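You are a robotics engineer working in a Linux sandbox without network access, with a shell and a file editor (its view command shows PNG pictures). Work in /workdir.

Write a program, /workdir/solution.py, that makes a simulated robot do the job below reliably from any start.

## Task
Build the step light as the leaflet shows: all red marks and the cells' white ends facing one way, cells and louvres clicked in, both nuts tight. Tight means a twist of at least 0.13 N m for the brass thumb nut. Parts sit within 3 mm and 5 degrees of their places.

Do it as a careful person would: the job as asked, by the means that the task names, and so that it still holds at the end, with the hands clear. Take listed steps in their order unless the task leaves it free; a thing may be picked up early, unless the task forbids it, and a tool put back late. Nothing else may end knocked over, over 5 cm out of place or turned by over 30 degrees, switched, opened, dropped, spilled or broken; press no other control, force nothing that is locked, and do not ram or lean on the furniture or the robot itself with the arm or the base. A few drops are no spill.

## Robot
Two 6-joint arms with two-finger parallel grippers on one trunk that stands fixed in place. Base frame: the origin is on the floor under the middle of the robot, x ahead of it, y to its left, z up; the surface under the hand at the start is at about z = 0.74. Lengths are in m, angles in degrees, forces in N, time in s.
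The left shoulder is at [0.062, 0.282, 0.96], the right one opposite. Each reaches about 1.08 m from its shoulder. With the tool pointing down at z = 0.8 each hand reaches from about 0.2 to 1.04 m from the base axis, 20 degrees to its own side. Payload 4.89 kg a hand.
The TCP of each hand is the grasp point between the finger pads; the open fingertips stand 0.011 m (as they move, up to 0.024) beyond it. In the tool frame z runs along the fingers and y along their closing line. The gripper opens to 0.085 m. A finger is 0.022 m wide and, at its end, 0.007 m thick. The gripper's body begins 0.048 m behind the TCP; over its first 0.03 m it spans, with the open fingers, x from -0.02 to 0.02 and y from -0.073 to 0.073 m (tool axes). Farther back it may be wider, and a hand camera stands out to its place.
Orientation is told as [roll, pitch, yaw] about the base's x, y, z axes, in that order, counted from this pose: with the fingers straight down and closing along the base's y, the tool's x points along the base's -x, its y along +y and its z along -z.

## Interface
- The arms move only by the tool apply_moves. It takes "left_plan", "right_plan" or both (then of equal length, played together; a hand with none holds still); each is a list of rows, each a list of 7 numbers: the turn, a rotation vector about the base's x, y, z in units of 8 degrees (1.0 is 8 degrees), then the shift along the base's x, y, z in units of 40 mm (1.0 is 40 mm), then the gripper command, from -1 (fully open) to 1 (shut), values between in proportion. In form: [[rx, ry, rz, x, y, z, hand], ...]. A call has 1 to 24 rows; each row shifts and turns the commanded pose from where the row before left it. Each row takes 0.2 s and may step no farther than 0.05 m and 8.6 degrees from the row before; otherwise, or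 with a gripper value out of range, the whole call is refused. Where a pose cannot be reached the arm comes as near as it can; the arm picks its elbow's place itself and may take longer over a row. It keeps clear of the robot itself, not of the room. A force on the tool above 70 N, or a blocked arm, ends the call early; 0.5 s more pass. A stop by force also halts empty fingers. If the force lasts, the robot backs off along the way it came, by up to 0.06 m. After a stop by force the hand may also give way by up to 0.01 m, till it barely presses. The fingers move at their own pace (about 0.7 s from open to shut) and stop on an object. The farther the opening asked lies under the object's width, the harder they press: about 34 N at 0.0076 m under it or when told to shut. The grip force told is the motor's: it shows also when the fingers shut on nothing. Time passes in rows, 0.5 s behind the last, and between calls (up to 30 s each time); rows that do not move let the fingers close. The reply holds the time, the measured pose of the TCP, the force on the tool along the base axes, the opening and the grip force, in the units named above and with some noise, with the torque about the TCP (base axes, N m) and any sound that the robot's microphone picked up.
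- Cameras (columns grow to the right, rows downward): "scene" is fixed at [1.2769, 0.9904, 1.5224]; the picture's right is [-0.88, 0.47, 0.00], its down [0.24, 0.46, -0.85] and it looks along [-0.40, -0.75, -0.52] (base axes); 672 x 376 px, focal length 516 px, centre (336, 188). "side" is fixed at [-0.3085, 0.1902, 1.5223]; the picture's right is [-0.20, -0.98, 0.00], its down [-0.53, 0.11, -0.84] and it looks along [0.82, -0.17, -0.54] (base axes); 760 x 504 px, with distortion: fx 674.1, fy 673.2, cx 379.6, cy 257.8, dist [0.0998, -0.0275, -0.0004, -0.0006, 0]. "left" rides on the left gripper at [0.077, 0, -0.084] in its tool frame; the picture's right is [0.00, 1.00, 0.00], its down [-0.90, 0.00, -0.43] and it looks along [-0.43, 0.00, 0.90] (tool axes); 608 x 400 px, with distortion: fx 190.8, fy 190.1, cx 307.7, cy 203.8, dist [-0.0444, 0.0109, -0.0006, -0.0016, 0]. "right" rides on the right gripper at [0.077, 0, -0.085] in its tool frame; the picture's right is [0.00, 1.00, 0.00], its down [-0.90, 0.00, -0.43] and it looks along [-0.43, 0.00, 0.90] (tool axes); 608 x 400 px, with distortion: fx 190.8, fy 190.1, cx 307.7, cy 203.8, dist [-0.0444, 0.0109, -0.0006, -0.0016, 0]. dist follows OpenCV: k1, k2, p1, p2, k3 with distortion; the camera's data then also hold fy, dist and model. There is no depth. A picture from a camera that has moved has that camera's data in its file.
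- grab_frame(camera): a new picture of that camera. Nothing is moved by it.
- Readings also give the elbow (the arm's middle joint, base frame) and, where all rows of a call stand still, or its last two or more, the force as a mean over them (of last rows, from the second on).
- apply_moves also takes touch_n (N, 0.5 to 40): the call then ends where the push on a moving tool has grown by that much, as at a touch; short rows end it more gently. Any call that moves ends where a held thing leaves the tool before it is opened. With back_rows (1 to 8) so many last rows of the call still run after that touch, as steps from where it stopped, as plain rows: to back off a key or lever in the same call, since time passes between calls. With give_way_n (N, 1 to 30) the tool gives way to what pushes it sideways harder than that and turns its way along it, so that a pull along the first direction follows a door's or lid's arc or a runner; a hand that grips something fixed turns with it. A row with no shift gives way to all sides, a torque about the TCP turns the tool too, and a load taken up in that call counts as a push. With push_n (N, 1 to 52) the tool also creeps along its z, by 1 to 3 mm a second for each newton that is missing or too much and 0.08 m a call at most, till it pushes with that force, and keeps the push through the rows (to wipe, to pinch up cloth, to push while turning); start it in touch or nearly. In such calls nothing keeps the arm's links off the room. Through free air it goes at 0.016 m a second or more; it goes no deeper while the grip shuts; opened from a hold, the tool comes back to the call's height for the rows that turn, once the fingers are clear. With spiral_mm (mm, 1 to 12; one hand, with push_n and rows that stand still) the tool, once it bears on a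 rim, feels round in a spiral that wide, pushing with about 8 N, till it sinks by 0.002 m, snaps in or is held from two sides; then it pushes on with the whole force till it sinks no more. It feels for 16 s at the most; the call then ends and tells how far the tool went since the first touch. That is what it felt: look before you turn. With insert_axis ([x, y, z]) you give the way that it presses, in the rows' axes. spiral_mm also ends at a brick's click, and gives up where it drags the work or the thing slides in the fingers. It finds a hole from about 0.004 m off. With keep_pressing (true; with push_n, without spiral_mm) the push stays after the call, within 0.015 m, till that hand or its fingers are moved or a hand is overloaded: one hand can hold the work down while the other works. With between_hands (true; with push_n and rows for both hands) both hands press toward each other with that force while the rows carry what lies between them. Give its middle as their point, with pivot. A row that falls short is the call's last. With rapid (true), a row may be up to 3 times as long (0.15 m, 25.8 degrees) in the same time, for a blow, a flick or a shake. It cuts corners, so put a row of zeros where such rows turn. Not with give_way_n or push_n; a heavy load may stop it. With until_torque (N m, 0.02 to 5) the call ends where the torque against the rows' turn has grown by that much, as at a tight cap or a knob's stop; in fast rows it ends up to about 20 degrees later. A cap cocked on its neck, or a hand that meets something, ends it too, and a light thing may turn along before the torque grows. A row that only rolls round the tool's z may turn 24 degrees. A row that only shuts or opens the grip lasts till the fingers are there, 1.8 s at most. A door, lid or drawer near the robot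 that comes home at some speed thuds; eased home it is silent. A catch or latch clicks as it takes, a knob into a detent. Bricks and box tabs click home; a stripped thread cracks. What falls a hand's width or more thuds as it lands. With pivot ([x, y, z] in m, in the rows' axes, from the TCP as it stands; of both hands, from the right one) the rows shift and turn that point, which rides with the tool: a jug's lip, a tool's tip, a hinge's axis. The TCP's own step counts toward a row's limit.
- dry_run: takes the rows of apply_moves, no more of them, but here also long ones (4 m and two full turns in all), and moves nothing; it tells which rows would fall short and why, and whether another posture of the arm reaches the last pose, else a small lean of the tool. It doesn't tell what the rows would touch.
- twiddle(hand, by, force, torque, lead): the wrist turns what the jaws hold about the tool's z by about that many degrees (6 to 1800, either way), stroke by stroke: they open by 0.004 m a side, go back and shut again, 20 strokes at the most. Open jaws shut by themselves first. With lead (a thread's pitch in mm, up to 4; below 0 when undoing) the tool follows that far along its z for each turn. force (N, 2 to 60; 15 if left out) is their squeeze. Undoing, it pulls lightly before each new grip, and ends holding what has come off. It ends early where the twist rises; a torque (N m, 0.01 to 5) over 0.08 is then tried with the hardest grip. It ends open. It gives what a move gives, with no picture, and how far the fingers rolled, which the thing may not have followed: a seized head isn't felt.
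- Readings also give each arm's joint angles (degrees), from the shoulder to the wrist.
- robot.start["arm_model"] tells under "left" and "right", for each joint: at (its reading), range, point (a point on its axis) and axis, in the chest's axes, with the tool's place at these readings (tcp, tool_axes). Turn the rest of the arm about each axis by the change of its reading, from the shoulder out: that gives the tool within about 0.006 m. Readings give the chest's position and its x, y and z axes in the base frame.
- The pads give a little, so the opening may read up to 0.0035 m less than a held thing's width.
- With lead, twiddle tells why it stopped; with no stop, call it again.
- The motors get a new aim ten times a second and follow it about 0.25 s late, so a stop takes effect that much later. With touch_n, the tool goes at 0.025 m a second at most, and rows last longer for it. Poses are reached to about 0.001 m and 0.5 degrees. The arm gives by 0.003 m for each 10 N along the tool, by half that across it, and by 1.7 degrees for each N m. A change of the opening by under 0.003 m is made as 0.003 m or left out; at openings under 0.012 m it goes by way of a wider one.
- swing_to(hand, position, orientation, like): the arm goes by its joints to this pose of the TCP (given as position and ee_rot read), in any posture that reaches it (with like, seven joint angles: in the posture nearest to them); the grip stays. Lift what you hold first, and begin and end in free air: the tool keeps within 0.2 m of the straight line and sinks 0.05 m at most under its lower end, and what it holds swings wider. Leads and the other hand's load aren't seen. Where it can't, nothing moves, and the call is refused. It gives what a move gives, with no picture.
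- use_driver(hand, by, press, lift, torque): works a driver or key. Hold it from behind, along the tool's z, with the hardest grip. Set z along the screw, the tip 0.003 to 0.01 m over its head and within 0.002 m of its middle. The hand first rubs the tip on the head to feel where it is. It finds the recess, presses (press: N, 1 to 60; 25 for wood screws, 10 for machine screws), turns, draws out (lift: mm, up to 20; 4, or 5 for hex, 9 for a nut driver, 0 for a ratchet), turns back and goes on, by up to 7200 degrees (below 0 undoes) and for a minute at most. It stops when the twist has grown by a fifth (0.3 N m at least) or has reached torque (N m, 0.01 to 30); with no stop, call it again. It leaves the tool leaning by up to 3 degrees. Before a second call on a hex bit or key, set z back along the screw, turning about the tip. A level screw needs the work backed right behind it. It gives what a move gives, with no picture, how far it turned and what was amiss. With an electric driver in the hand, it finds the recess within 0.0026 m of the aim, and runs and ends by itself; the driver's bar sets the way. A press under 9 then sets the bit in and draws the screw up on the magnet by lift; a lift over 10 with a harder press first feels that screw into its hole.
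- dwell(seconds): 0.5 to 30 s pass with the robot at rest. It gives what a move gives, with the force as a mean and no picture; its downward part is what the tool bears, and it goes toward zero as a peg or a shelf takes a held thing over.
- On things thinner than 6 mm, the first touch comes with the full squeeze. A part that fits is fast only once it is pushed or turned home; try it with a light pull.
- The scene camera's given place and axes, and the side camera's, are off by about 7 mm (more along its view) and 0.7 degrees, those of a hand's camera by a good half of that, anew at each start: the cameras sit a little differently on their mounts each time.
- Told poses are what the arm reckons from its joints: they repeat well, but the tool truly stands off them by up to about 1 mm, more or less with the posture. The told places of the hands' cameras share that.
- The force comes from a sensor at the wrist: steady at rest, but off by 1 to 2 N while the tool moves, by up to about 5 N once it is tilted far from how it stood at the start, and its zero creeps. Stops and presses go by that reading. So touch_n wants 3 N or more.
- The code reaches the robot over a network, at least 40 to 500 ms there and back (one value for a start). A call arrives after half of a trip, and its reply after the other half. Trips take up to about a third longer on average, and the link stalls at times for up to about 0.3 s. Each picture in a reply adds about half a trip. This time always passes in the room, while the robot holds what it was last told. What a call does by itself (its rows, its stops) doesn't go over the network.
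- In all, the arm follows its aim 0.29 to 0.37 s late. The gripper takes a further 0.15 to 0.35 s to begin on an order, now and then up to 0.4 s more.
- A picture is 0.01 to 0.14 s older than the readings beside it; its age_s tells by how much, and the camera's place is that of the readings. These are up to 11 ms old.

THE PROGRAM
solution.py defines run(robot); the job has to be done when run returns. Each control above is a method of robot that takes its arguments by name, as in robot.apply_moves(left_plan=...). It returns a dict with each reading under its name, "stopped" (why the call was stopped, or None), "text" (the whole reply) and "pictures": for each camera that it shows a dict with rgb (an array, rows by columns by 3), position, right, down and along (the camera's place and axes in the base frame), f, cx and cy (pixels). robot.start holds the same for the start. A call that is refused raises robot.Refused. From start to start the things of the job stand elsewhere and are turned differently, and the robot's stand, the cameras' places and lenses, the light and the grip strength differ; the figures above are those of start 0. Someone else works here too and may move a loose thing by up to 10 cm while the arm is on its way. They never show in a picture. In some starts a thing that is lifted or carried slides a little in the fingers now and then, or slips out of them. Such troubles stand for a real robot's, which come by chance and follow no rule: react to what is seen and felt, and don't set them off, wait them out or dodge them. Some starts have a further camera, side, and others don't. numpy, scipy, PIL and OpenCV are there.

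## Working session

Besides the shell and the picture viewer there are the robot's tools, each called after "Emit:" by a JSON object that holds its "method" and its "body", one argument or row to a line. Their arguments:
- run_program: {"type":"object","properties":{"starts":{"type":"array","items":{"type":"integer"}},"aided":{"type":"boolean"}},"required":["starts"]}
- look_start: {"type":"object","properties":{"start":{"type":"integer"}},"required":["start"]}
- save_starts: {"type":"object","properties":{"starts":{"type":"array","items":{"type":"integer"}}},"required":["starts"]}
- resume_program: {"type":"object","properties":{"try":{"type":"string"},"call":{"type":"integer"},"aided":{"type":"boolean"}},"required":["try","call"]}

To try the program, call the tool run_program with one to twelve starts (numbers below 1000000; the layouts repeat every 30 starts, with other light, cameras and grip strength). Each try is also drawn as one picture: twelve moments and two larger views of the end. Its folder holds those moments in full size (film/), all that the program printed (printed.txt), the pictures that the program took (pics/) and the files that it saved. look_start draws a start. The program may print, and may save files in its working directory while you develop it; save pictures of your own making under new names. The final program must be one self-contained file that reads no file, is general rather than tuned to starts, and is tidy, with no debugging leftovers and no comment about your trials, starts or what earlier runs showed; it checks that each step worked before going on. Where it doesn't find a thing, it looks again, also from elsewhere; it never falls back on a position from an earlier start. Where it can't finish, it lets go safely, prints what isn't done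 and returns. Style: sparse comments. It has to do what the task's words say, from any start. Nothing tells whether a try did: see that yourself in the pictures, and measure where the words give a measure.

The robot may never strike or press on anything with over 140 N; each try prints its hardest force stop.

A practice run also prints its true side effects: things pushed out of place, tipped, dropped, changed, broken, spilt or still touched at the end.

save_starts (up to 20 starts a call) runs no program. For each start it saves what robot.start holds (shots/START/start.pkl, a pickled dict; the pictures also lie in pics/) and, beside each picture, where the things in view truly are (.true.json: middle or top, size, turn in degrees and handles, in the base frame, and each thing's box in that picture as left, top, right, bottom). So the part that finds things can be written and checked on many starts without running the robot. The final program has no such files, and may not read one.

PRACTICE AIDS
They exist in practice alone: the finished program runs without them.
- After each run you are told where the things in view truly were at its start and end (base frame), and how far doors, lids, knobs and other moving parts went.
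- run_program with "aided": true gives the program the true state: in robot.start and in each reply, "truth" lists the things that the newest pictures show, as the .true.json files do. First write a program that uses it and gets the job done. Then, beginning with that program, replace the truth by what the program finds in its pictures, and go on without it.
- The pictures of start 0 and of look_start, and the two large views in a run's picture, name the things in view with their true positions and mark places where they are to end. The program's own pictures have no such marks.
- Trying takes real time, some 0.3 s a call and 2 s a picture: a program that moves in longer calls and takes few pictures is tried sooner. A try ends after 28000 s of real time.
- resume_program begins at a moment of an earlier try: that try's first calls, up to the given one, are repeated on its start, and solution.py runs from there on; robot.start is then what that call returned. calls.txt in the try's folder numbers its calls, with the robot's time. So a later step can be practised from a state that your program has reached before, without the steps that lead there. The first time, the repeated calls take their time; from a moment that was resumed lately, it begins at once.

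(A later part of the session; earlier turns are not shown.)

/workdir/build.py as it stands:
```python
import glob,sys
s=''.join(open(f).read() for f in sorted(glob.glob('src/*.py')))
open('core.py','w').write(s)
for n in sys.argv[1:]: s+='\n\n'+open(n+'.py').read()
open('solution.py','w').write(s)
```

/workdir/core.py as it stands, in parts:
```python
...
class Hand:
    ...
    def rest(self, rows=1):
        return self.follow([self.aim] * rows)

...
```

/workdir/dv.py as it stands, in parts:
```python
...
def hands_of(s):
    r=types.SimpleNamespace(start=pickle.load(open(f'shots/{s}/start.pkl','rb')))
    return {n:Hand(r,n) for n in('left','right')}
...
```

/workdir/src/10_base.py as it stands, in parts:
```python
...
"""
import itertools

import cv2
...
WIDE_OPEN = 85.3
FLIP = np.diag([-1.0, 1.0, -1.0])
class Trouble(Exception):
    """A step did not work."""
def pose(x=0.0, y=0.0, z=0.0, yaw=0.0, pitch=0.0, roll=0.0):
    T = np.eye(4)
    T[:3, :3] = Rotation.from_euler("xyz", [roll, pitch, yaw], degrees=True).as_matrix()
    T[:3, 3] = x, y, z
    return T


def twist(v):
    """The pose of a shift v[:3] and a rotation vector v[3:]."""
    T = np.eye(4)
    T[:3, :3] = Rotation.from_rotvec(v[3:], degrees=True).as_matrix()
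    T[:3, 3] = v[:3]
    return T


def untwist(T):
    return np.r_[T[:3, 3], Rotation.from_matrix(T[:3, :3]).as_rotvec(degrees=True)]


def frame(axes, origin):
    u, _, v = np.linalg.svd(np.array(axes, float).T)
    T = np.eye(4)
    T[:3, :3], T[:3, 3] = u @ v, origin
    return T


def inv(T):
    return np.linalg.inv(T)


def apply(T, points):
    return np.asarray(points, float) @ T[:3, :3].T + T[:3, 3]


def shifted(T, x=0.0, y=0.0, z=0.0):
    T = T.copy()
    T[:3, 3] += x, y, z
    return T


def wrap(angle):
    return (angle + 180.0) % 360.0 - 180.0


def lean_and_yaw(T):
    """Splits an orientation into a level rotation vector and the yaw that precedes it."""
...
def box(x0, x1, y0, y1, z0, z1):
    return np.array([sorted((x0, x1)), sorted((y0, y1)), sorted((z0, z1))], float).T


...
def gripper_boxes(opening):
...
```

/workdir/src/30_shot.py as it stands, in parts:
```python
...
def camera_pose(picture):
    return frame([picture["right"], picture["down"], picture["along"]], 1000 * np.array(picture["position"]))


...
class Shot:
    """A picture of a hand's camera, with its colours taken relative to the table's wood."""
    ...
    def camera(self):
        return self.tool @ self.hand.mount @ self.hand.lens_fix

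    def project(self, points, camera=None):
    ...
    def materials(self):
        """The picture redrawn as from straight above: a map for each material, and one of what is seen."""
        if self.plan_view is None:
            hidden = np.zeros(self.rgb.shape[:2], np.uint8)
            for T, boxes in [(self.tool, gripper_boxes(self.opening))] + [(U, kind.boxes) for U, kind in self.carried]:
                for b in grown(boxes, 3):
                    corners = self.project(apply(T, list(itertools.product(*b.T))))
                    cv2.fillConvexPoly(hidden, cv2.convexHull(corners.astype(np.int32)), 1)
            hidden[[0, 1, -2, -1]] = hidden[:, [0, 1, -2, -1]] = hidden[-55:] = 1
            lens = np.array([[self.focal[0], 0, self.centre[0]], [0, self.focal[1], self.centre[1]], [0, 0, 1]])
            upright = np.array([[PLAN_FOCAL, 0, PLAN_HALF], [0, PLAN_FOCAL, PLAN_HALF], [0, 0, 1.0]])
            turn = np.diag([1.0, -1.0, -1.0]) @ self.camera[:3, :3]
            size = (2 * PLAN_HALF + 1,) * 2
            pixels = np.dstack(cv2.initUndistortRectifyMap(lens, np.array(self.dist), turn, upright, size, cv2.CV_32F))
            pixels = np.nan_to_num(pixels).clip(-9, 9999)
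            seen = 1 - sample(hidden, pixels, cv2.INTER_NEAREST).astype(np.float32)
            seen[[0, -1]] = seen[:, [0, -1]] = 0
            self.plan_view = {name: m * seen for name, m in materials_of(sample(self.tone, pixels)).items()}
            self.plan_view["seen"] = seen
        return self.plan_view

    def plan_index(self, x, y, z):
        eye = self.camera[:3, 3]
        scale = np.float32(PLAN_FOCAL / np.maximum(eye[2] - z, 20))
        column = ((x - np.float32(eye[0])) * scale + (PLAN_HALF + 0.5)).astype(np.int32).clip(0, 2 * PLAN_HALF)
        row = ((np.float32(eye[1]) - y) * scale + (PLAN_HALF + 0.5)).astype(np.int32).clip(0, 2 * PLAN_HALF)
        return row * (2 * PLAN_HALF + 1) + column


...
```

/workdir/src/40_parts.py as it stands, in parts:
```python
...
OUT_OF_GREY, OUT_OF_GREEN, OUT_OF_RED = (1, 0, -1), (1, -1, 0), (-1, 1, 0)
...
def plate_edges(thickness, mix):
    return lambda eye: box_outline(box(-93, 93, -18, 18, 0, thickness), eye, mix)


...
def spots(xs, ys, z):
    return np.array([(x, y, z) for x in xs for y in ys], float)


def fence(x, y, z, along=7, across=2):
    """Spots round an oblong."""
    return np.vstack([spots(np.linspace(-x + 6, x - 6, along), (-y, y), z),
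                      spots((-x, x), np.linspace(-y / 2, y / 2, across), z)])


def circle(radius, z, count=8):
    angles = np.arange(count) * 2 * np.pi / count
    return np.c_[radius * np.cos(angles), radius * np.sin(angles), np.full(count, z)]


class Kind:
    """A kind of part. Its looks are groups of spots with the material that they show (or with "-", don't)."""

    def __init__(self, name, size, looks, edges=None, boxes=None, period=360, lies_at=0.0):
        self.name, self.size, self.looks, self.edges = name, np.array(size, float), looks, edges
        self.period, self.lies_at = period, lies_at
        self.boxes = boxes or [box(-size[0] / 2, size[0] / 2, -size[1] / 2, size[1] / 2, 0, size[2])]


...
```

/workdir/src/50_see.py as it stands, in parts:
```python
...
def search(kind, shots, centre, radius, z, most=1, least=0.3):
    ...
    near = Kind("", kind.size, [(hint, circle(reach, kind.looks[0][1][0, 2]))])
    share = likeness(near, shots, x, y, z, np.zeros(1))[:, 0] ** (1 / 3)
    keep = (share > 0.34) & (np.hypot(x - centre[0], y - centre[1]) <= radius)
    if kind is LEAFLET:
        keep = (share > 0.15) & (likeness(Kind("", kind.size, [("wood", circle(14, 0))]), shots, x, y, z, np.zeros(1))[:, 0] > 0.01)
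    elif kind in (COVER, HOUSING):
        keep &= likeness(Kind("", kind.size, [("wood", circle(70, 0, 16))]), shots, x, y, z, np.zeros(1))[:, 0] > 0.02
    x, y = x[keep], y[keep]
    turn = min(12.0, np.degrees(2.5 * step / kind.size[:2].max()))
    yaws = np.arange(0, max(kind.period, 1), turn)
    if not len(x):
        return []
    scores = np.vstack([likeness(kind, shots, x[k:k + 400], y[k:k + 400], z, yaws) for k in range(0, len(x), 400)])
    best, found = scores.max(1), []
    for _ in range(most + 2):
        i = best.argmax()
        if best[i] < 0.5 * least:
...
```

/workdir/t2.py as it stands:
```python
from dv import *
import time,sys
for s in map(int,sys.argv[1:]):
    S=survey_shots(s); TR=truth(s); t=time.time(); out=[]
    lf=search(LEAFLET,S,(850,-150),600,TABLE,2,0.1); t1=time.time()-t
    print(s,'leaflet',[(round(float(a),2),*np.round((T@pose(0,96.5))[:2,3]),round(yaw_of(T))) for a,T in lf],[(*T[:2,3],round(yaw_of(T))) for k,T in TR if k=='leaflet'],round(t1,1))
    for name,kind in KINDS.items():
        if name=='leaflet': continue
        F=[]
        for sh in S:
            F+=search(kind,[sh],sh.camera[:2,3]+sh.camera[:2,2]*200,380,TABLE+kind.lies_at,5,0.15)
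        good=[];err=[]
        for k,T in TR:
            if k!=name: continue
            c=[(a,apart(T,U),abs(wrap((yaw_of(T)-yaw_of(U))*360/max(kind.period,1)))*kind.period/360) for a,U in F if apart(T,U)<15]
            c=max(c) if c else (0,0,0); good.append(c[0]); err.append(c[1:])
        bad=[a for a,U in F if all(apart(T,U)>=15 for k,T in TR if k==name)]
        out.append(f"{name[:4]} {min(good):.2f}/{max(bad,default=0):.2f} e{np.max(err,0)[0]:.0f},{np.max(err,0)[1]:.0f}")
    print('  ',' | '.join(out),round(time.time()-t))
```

```bash
cd /workdir && cp -r src tmp/src_old && cat > src/20_arm.py <<'E'


def corners(b):
    return np.array(list(itertools.product(*b.T)))


def lattice(b, spacing):
    sides = [np.linspace(low, high, 1 + int(np.ceil((high - low) / spacing))) for low, high in b.T]
    return np.array(list(itertools.product(*sides)))


@functools.lru_cache(maxsize=None)
def hull(opening):
    """Points that fill the gripper, its camera and the wrist."""
    behind = [box(-98, -20, -20, 20, 66, 110), box(-42, 42, -42, 42, 78, 200)]
    return np.vstack([lattice(b, 12) for b in gripper_boxes(opening)] + [lattice(b, 20) for b in behind])


class Hand:
    """One arm: its reach, its moves and its camera."""

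    SHOULDER_Z, UPPER_ARM, FOREARM, OFFSET, WRIST, TOOL = 960.0, 425.0, 392.0, 134.0, 100.0, 242.0
    STRETCH, ROLL_LIMIT = 812.0, 171.0

    def __init__(self, robot, name):
        self.robot, self.name = robot, name
        self.side = 1 if name == "left" else -1
        start = robot.start
        model = start["arm_model"][name]
        chest = frame(start["chest axes"], 1000 * np.array(start["chest position"]))
        self.shoulder = np.r_[apply(chest, 1000 * np.array(model["point"][0]))[:2], self.SHOULDER_Z]
        self.clicks = 0
        self.note(start)
        self.aim = chest @ frame(FLIP @ model["tool_axes"], np.zeros(3))
        self.aim[:3, 3] = self.at[:3, 3]
        self.mount = inv(self.aim) @ camera_pose(start["pictures"][name])
        self.lens_fix = np.eye(4)
        self.calibrated = False
        self.asked = WIDE_OPEN
        self.load = None

    def note(self, reply):
        roll, pitch, yaw = reply[self.name + "_ee_rot"]
        self.at = pose(*1000 * np.array(reply[self.name + "_position"]), yaw, pitch, roll)
        self.opening = 1000 * reply[self.name + "_gripper_width"]
        self.clicks += bool(re.search("heard:.*(snap|click)", reply["text"]))
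        return reply

    def inward(self, T):
        """The level direction from a pose to the shoulder."""
        way = (self.shoulder - T[:3, 3]) * [1, 1, 0]
        return way / np.linalg.norm(way)

    def wrist_joints(self, T):
        """The arm's heading, the way from the wrist's first joint to its second, and the forearm's end."""
        wrist = T[:3, 3] + self.TOOL * T[:3, 2] - self.shoulder
        radius = max(np.hypot(*wrist[:2]), self.OFFSET)
        heading = np.arctan2(wrist[1], wrist[0]) + self.side * np.arcsin(self.OFFSET / radius)
        normal = np.array([-np.sin(heading), np.cos(heading), 0.0])
        outward = np.cross(normal, T[:3, 2])
        outward /= np.linalg.norm(outward)
        first = wrist - self.WRIST * outward
        return heading, outward, first - normal * (first @ normal)

    def posture(self, T):
        """For a pose: how far the arm is stretched, the wrist's roll, and the arm's heading."""
        heading, outward, end = self.wrist_joints(T)
        roll = np.arctan2(-outward @ T[:3, 1], outward @ T[:3, 0])
        return np.linalg.norm(end), np.degrees(roll), np.degrees(heading)

    def reaches(self, T, spare=0.0):
        stretch, roll, _ = self.posture(T)
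        return 170 < stretch < self.STRETCH - spare and abs(roll) < self.ROLL_LIMIT - spare

    def body(self, T, opening):
        """Points of the hand and round the wrist and forearm, for a pose within reach."""
        heading, outward, end = self.wrist_joints(T)
        stretch = np.linalg.norm(end)
        bend = np.arccos(min(1, (self.UPPER_ARM ** 2 + stretch ** 2 - self.FOREARM ** 2) / (2 * self.UPPER_ARM * stretch)))
        rise = np.arcsin(end[2] / stretch) + bend
        elbow = self.UPPER_ARM * np.array([np.cos(rise) * np.cos(heading), np.cos(rise) * np.sin(heading), np.sin(rise)])
        wrist = T[:3, 3] + self.TOOL * T[:3, 2]
        middles = np.vstack([wrist, wrist - self.WRIST * outward, self.shoulder + np.linspace(end, elbow, 5)])
        return np.vstack([apply(T, hull(round(opening))), (middles[:, None] + BOWL).reshape(-1, 3)])

    def line(self, start, goal, step=36.0, turn=7.5):
        """Poses along a straight line; the yaw goes the way that the wrist allows."""
        ends = []
        for T in (start, goal):
            lean, yaw = lean_and_yaw(T)
            _, roll, heading = self.posture(T)
            ends.append(np.r_[T[:3, 3], lean, heading + roll + wrap(yaw - heading - roll)])
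        change = ends[1] - ends[0]
        angle = np.hypot(np.linalg.norm(change[3:6]), change[6])
        rows = int(np.ceil(max(np.linalg.norm(change[:3]) / step, angle / turn, 1e-6)))
        pace = np.ones(1) if rows == 1 else np.r_[0.5, np.ones(rows - 1), 0.5]
        between = ends[0] + np.outer(np.cumsum(pace) / pace.sum(), change)
        return [twist(v[:6]) @ pose(yaw=v[6]) for v in between]

    def follow(self, poses, **options):
        """Plays the poses as rows; returns why it was stopped, if it was."""
        grip = float(np.clip(1 - 2 * self.asked / WIDE_OPEN, -1, 1))
        for first in range(0, len(poses), 24):
            chain = [self.aim] + poses[first:first + 24]
            rows = []
            for A, B in zip(chain, chain[1:]):
                turn = Rotation.from_matrix(B[:3, :3] @ A[:3, :3].T).as_rotvec(degrees=True)
                rows.append([*map(float, turn / 8), *map(float, (B[:3, 3] - A[:3, 3]) / 40), grip])
            reply = self.note(self.robot.apply_moves(**{self.name + "_plan": rows}, **options))
            self.aim = chain[-1]
            if reply["stopped"] or "out of reach" in reply["text"]:
                self.aim = self.at.copy()
                return reply["stopped"] or "out of reach"
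        return None

    def glide(self, poses):
        """Moves through free air and comes to rest."""
        stop = self.follow(poses + poses[-1:] * 2)
        self.aim = self.at.copy()
        if stop:
            raise Trouble(f"the {self.name} hand was stopped: {stop}")

    def feel(self, shift, force, step=2.0):
        """Moves until it pushes with the force; returns whether it came to that."""
        return bool(self.follow(self.line(self.aim, shifted(self.aim, *shift), step), touch_n=force))

    def set_fingers(self, opening):
        self.asked = opening
        self.follow([self.aim])

    def trim(self, goal):
        """Lines the hand's axis up with the goal. Steps come in whole mm, so the rest is made on a slant."""
        rise = 14
        for _ in range(3):
            miss = untwist(inv(self.at) @ goal)
            if np.hypot(*miss[:2]) < 0.25 and abs(miss[3:]).max() < 0.33:
                return
            turned = self.at @ twist(np.r_[0, 0, 0, np.round(2 * miss[3:]) / 2])
            x, y = (inv(turned) @ goal)[:2, 3]
            lean = twist(np.r_[0, 0, 0, np.round(2 * np.degrees([y - round(y), round(x) - x]) / rise) / 2, 0])
            above = turned @ pose(round(x), round(y), rise)
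            below = above @ lean @ pose(z=-rise)
            self.aim = self.at.copy()
            self.glide(self.line(self.aim, turned) + [above, above @ lean, below, below @ inv(lean)])

    def twiddle(self, **options):
        reply = self.note(self.robot.twiddle(hand=self.name, **options))
        self.aim, self.asked = self.at.copy(), self.opening
        return reply

    def look(self):
        return Shot(self.robot.grab_frame(camera=self.name)["pictures"][self.name], self)
E
python3 - <<'E'
import re
p='src/10_base.py'; s=open(p).read()
s=s.replace("import itertools\n","import functools\nimport itertools\nimport re\n")
s+='''

def circle(radius, z, count=8):
    angles = np.arange(count) * 2 * np.pi / count
    return np.c_[radius * np.cos(angles), radius * np.sin(angles), np.full(count, z)]


BOWL = np.vstack([circle(65, -15), circle(35, -55)])
'''
open(p,'w').write(s)
p='src/40_parts.py'; s=open(p).read()
s=s.replace('''def circle(radius, z, count=8):
    angles = np.arange(count) * 2 * np.pi / count
    return np.c_[radius * np.cos(angles), radius * np.sin(angles), np.full(count, z)]


''','')
i=s.index('class Kind:')
s=s[:i]+'''class Grip:
    """How a part is held: its width there, the fingers' room, and the fingertips' height over its underside."""

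    def __init__(self, width, room, tips, shifts=(0,), lean=0):
        self.width, self.room, self.tips, self.shifts, self.lean = width, room, tips, shifts, lean


class Kind:
    """A kind of thing. Its looks are groups of spots with the material that they show (or with "-", don't).

    Its hints are rings of spots with the least share of a material; they tell where to search.
    """

    def __init__(self, name, size, looks=(), edges=None, grip=None, boxes=None, hints=None, period=360, lies_at=0.0):
        self.name, self.size, self.looks, self.edges, self.grip = name, np.array(size, float), looks, edges, grip
        self.period, self.lies_at = period, lies_at
        self.boxes = boxes or [box(-size[0] / 2, size[0] / 2, -size[1] / 2, size[1] / 2, 0, size[2])]
        self.hints = hints or [(name, circle(min(size[:2]) / 2.5, points[0, 2]), 0.34) for name, points in looks[:1]]

    def turns(self, T):
        """The poses in which the part looks the same."""
        return [T @ pose(yaw=yaw) for yaw in range(0, 360, self.period or 30)]


def plate(name, thickness, material, mix, tips):
    looks = [(material, np.vstack([fence(88, 14, thickness, 9), spots((-72, -36, 0, 36, 72), (0,), thickness)])),
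             ("-" + material, spots(np.linspace(-80, 80, 7), (-25, 25), thickness / 2)),
             ("-" + material, spots((-100, 100), (-10, 0, 10), thickness / 2)),
             (material, spots((-80, 80), (-10, 0, 10), thickness))]
    grip = Grip(36, 16, tips, shifts=(0, -20, 20, -36, 36), lean=20)
    return Kind(name, (186, 36, thickness), looks, plate_edges(thickness, mix), grip, period=180, lies_at=10.0)


CLEARING = ("wood", circle(70, 0, 16), 0.27)
HOUSING = Kind("housing", (224, 58, 18),
               [("-wood", fence(108, 25, 14, 11)), ("wood", spots(np.linspace(-100, 100, 9), (-38, 38), 9)),
                ("wood", spots((-122, 122), (-20, -10, 10, 20), 9)), ("grey", spots(np.linspace(-100, 80, 7), (-25, 25), 14)),
                ("red", np.vstack([spots((100,), (-20, -13, 13, 20), 4), spots((98, 106), (-27.5, 27.5), 18)]))],
               housing_edges, Grip(58, 18, 4, shifts=(0, -20, 20)),
               boxes=[box(-112, 112, -29, 29, 0, 18), box(-92, 92, -10, 10, 0, 23)]
               + [box(s * x0, s * x1, -r, r, 0, z) for s in (-1, 1) for x0, x1, r, z in ((84, 107, 5.5, 44), (98, 104, 3, 58))],
               hints=[("-wood", circle(23, 14), 0.34), CLEARING])
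COVER = Kind("cover", (224, 58, 30),
             [("grey", np.vstack([fence(107, 23, 30, 11), spots((-90, -80, 93), (-12, 12), 30)])),
              ("-grey", np.vstack([spots(np.linspace(-100, 100, 7), (-35, 35), 30), spots((-118, 118), (-15, 15), 30)])),
              ("-grey", spots((-36, 0, 36), (-9, 0, 9), 27)), ("red", spots((77, 80), (-2.5, 2.5), 30))],
             cover_edges, Grip(58, 18, 14, shifts=(0, -15, 15, -30, 30), lean=15),
             hints=[("grey", circle(23, 30), 0.34), CLEARING])
BOARD = plate("board", 2.0, "green", OUT_OF_GREEN, -3.5)
REFLECTOR = plate("reflector", 10.0, "white", OUT_OF_GREY, 1.0)
LENS = plate("lens", 6.0, "blue", OUT_OF_GREY, 1.0)
CELL = Kind("cell", (50, 14, 14),
            [("green", spots(np.linspace(-21, 8, 5), (-3.5, 0, 3.5), 9)), ("grey", spots((15, 18, 21), (-3, 0, 3), 9)),
             ("-green", fence(31, 11.5, 7, 6)), ("-grey", spots((15, 21), (-12, 12), 7))],
            cell_edges, Grip(14, 14, 2.5), lies_at=6.0)
LOUVRE = Kind("louvre", (20, 54, 10.5),
              [("black", np.vstack([spots((-6, -1), (-22, -11, 0, 11, 22), 9), spots((6,), (-22, 22), 9)])),
               ("wood", np.vstack([spots((-17, 17), (-22, -8, 8, 22), 5), spots((-5, 5), (-34, 34), 5)])),
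               ("red", spots((7.5,), (-11, -4, 4, 11), 4))],
              louvre_edges, Grip(54, 16, 2.0))
NUT = Kind("nut", (22, 22, 12), [("brass", circle(7, 10)), ("-brass", circle(16.5, 6, 10)), ("wood", circle(21, 6, 10))],
           nut_edges, Grip(22, 16, 2.5), period=0)
CELL_REST, PLATE_REST = Kind("cell rest", (70, 120, 4)), Kind("plate rest", (130, 195, 3))

# The leaflet's frame lies in the middle of its foot, with y towards where it leans.
LEAFLET_RUN, LEAFLET_TOP = 193.0, 265.0
SLOPE = np.array([0, LEAFLET_RUN, LEAFLET_TOP]) / LEAFLET_TOP


def on_leaflet(xs, heights):
    return np.array([(x, 0, 0) + z * SLOPE for x in xs for z in heights])


LEAFLET = Kind("leaflet", (420, LEAFLET_RUN, LEAFLET_TOP),
               [("paper", on_leaflet(np.linspace(-195, 195, 9), (7,))), ("wood", spots(np.linspace(-195, 195, 9), (-12,), 0)),
                ("paper", on_leaflet((-200, 200), (15, 45, 90, 150, 210))), ("-paper", on_leaflet((-224, 224), (8, 25, 45))),
                ("wood", on_leaflet((-224, 224), (4, 15))), ("-wood", on_leaflet((-140, 0, 140), (40, 100, 160, 220)))],
               boxes=[box(-215, 215, z * SLOPE[1] - 3, LEAFLET_RUN + 10, z, z + 15) for z in np.arange(0, LEAFLET_TOP, 15)],
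               hints=[("paper", circle(14, 7), 0.15), ("wood", circle(14, 0), 0.2)])
'''
open(p,'w').write(s)
p='src/50_see.py'; s=open(p).read()
i=s.index('    turn = min(12.0')
s='''

def share(material, points, shots, x, y, z, yaws=(0.0,)):
    """How many of the spots show the material, from 0 to 1, for each place (rows) and yaw (columns)."""
    cos, sin = np.float32(np.cos(np.radians(yaws))[:, None]), np.float32(np.sin(np.radians(yaws))[:, None])
    x, y = np.float32(x)[:, None, None], np.float32(y)[:, None, None]
    px, py, pz = np.float32(points.T)
    found = seen = 0.0
    for shot in shots:
        index = shot.plan_index(x + (cos * px - sin * py), y + (sin * px + cos * py), z + pz)
        found = found + shot.materials()[material.lstrip("-")].ravel()[index].sum(2)
        seen = seen + shot.materials()["seen"].ravel()[index].sum(2)
    if material[0] == "-":
        found = seen - found
    doubt = 0.35 * np.maximum(len(points) - seen, 0)
    return (found + 0.3 * doubt) / (seen + doubt)


def shows(material, points, shots, T):
    return share(material, apply(T, points), shots, [0], [0], 0).item()


def likeness(kind, shots, x, y, z, yaws):
    score = 1.0
    for material, points in kind.looks:
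        score = score * share(material, points, shots, x, y, z, yaws) ** (0.5 if material == "red" else 1)
    return score ** (3 / len(kind.looks))


def search(kind, shots, centre, radius, z, most=1, least=0.3):
    """The likeliest poses of the kind within the radius, as (likeness, pose), the best first."""
    step = max(2.0, min(kind.size[:2].min() / 6, 12))
    x, y = [g.ravel() + c for g, c in zip(np.meshgrid(*[np.arange(-radius, radius + 1, step)] * 2), centre)]
    keep = np.hypot(x - centre[0], y - centre[1]) <= radius
    for material, points, enough in kind.hints:
        keep[keep] = share(material, points, shots, x[keep], y[keep], z)[:, 0] > enough
    x, y = x[keep], y[keep]
'''+s[i:]
open(p,'w').write(s)
p='src/30_shot.py'; s=open(p).read()
s=s.replace('''                    corners = self.project(apply(T, list(itertools.product(*b.T))))
                    cv2.fillConvexPoly(hidden, cv2.convexHull(corners.astype(np.int32)), 1)''','''                    cv2.fillConvexPoly(hidden, cv2.convexHull(self.project(apply(T, corners(b))).astype(np.int32)), 1)''')
open(p,'w').write(s)
E
python3 build.py && python3 t2.py 10 | sed 's/np.float64//g'; python3 - <<'E'
from dv import *
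H=hands_of(0)
for h in H.values(): print(h.posture(h.aim), h.shoulder, h.body(h.aim,85)[-16:].mean(0)+[0,0,35], len(h.body(h.aim,85)))
h=H['left']; print(h.posture(h.aim@pose(yaw=30)), h.posture(h.aim@pose(yaw=-100)))
E
```

```text
10 leaflet [(1.0, (932.0), (-281.0), -135), (0.5, (1124.0), (-160.0), -176)] [((934.0), (-279.0), -135)] 0.9
   hous 1.00/0.52 e4,1 | cove 1.00/0.33 e4,1 | boar 1.00/1.00 e8,0 | refl 1.00/0.57 e7,0 | lens 1.00/0.27 e7,0 | cell 1.00/0.55 e6,2 | louv 0.87/0.44 e8,1 | nut 1.00/0.35 e8,0 3
(np.float64(526.5212108892498), np.float64(-0.6481334492559282), np.float64(0.6710518116848572)) [ 60.  420.1 960. ] [ 138.51  421.02 1377.69] 980
(np.float64(545.8538500009921), np.float64(-3.8746245779381523), np.float64(3.9319639114370055)) [  60.  -419.9  960. ] [  81.3  -418.44 1384.46] 980
(np.float64(526.5212108892498), np.float64(29.35186655074407), np.float64(0.6710518116848572)) (np.float64(526.5212108892498), np.float64(-100.64813344925592), np.float64(0.6710518116848572))
```

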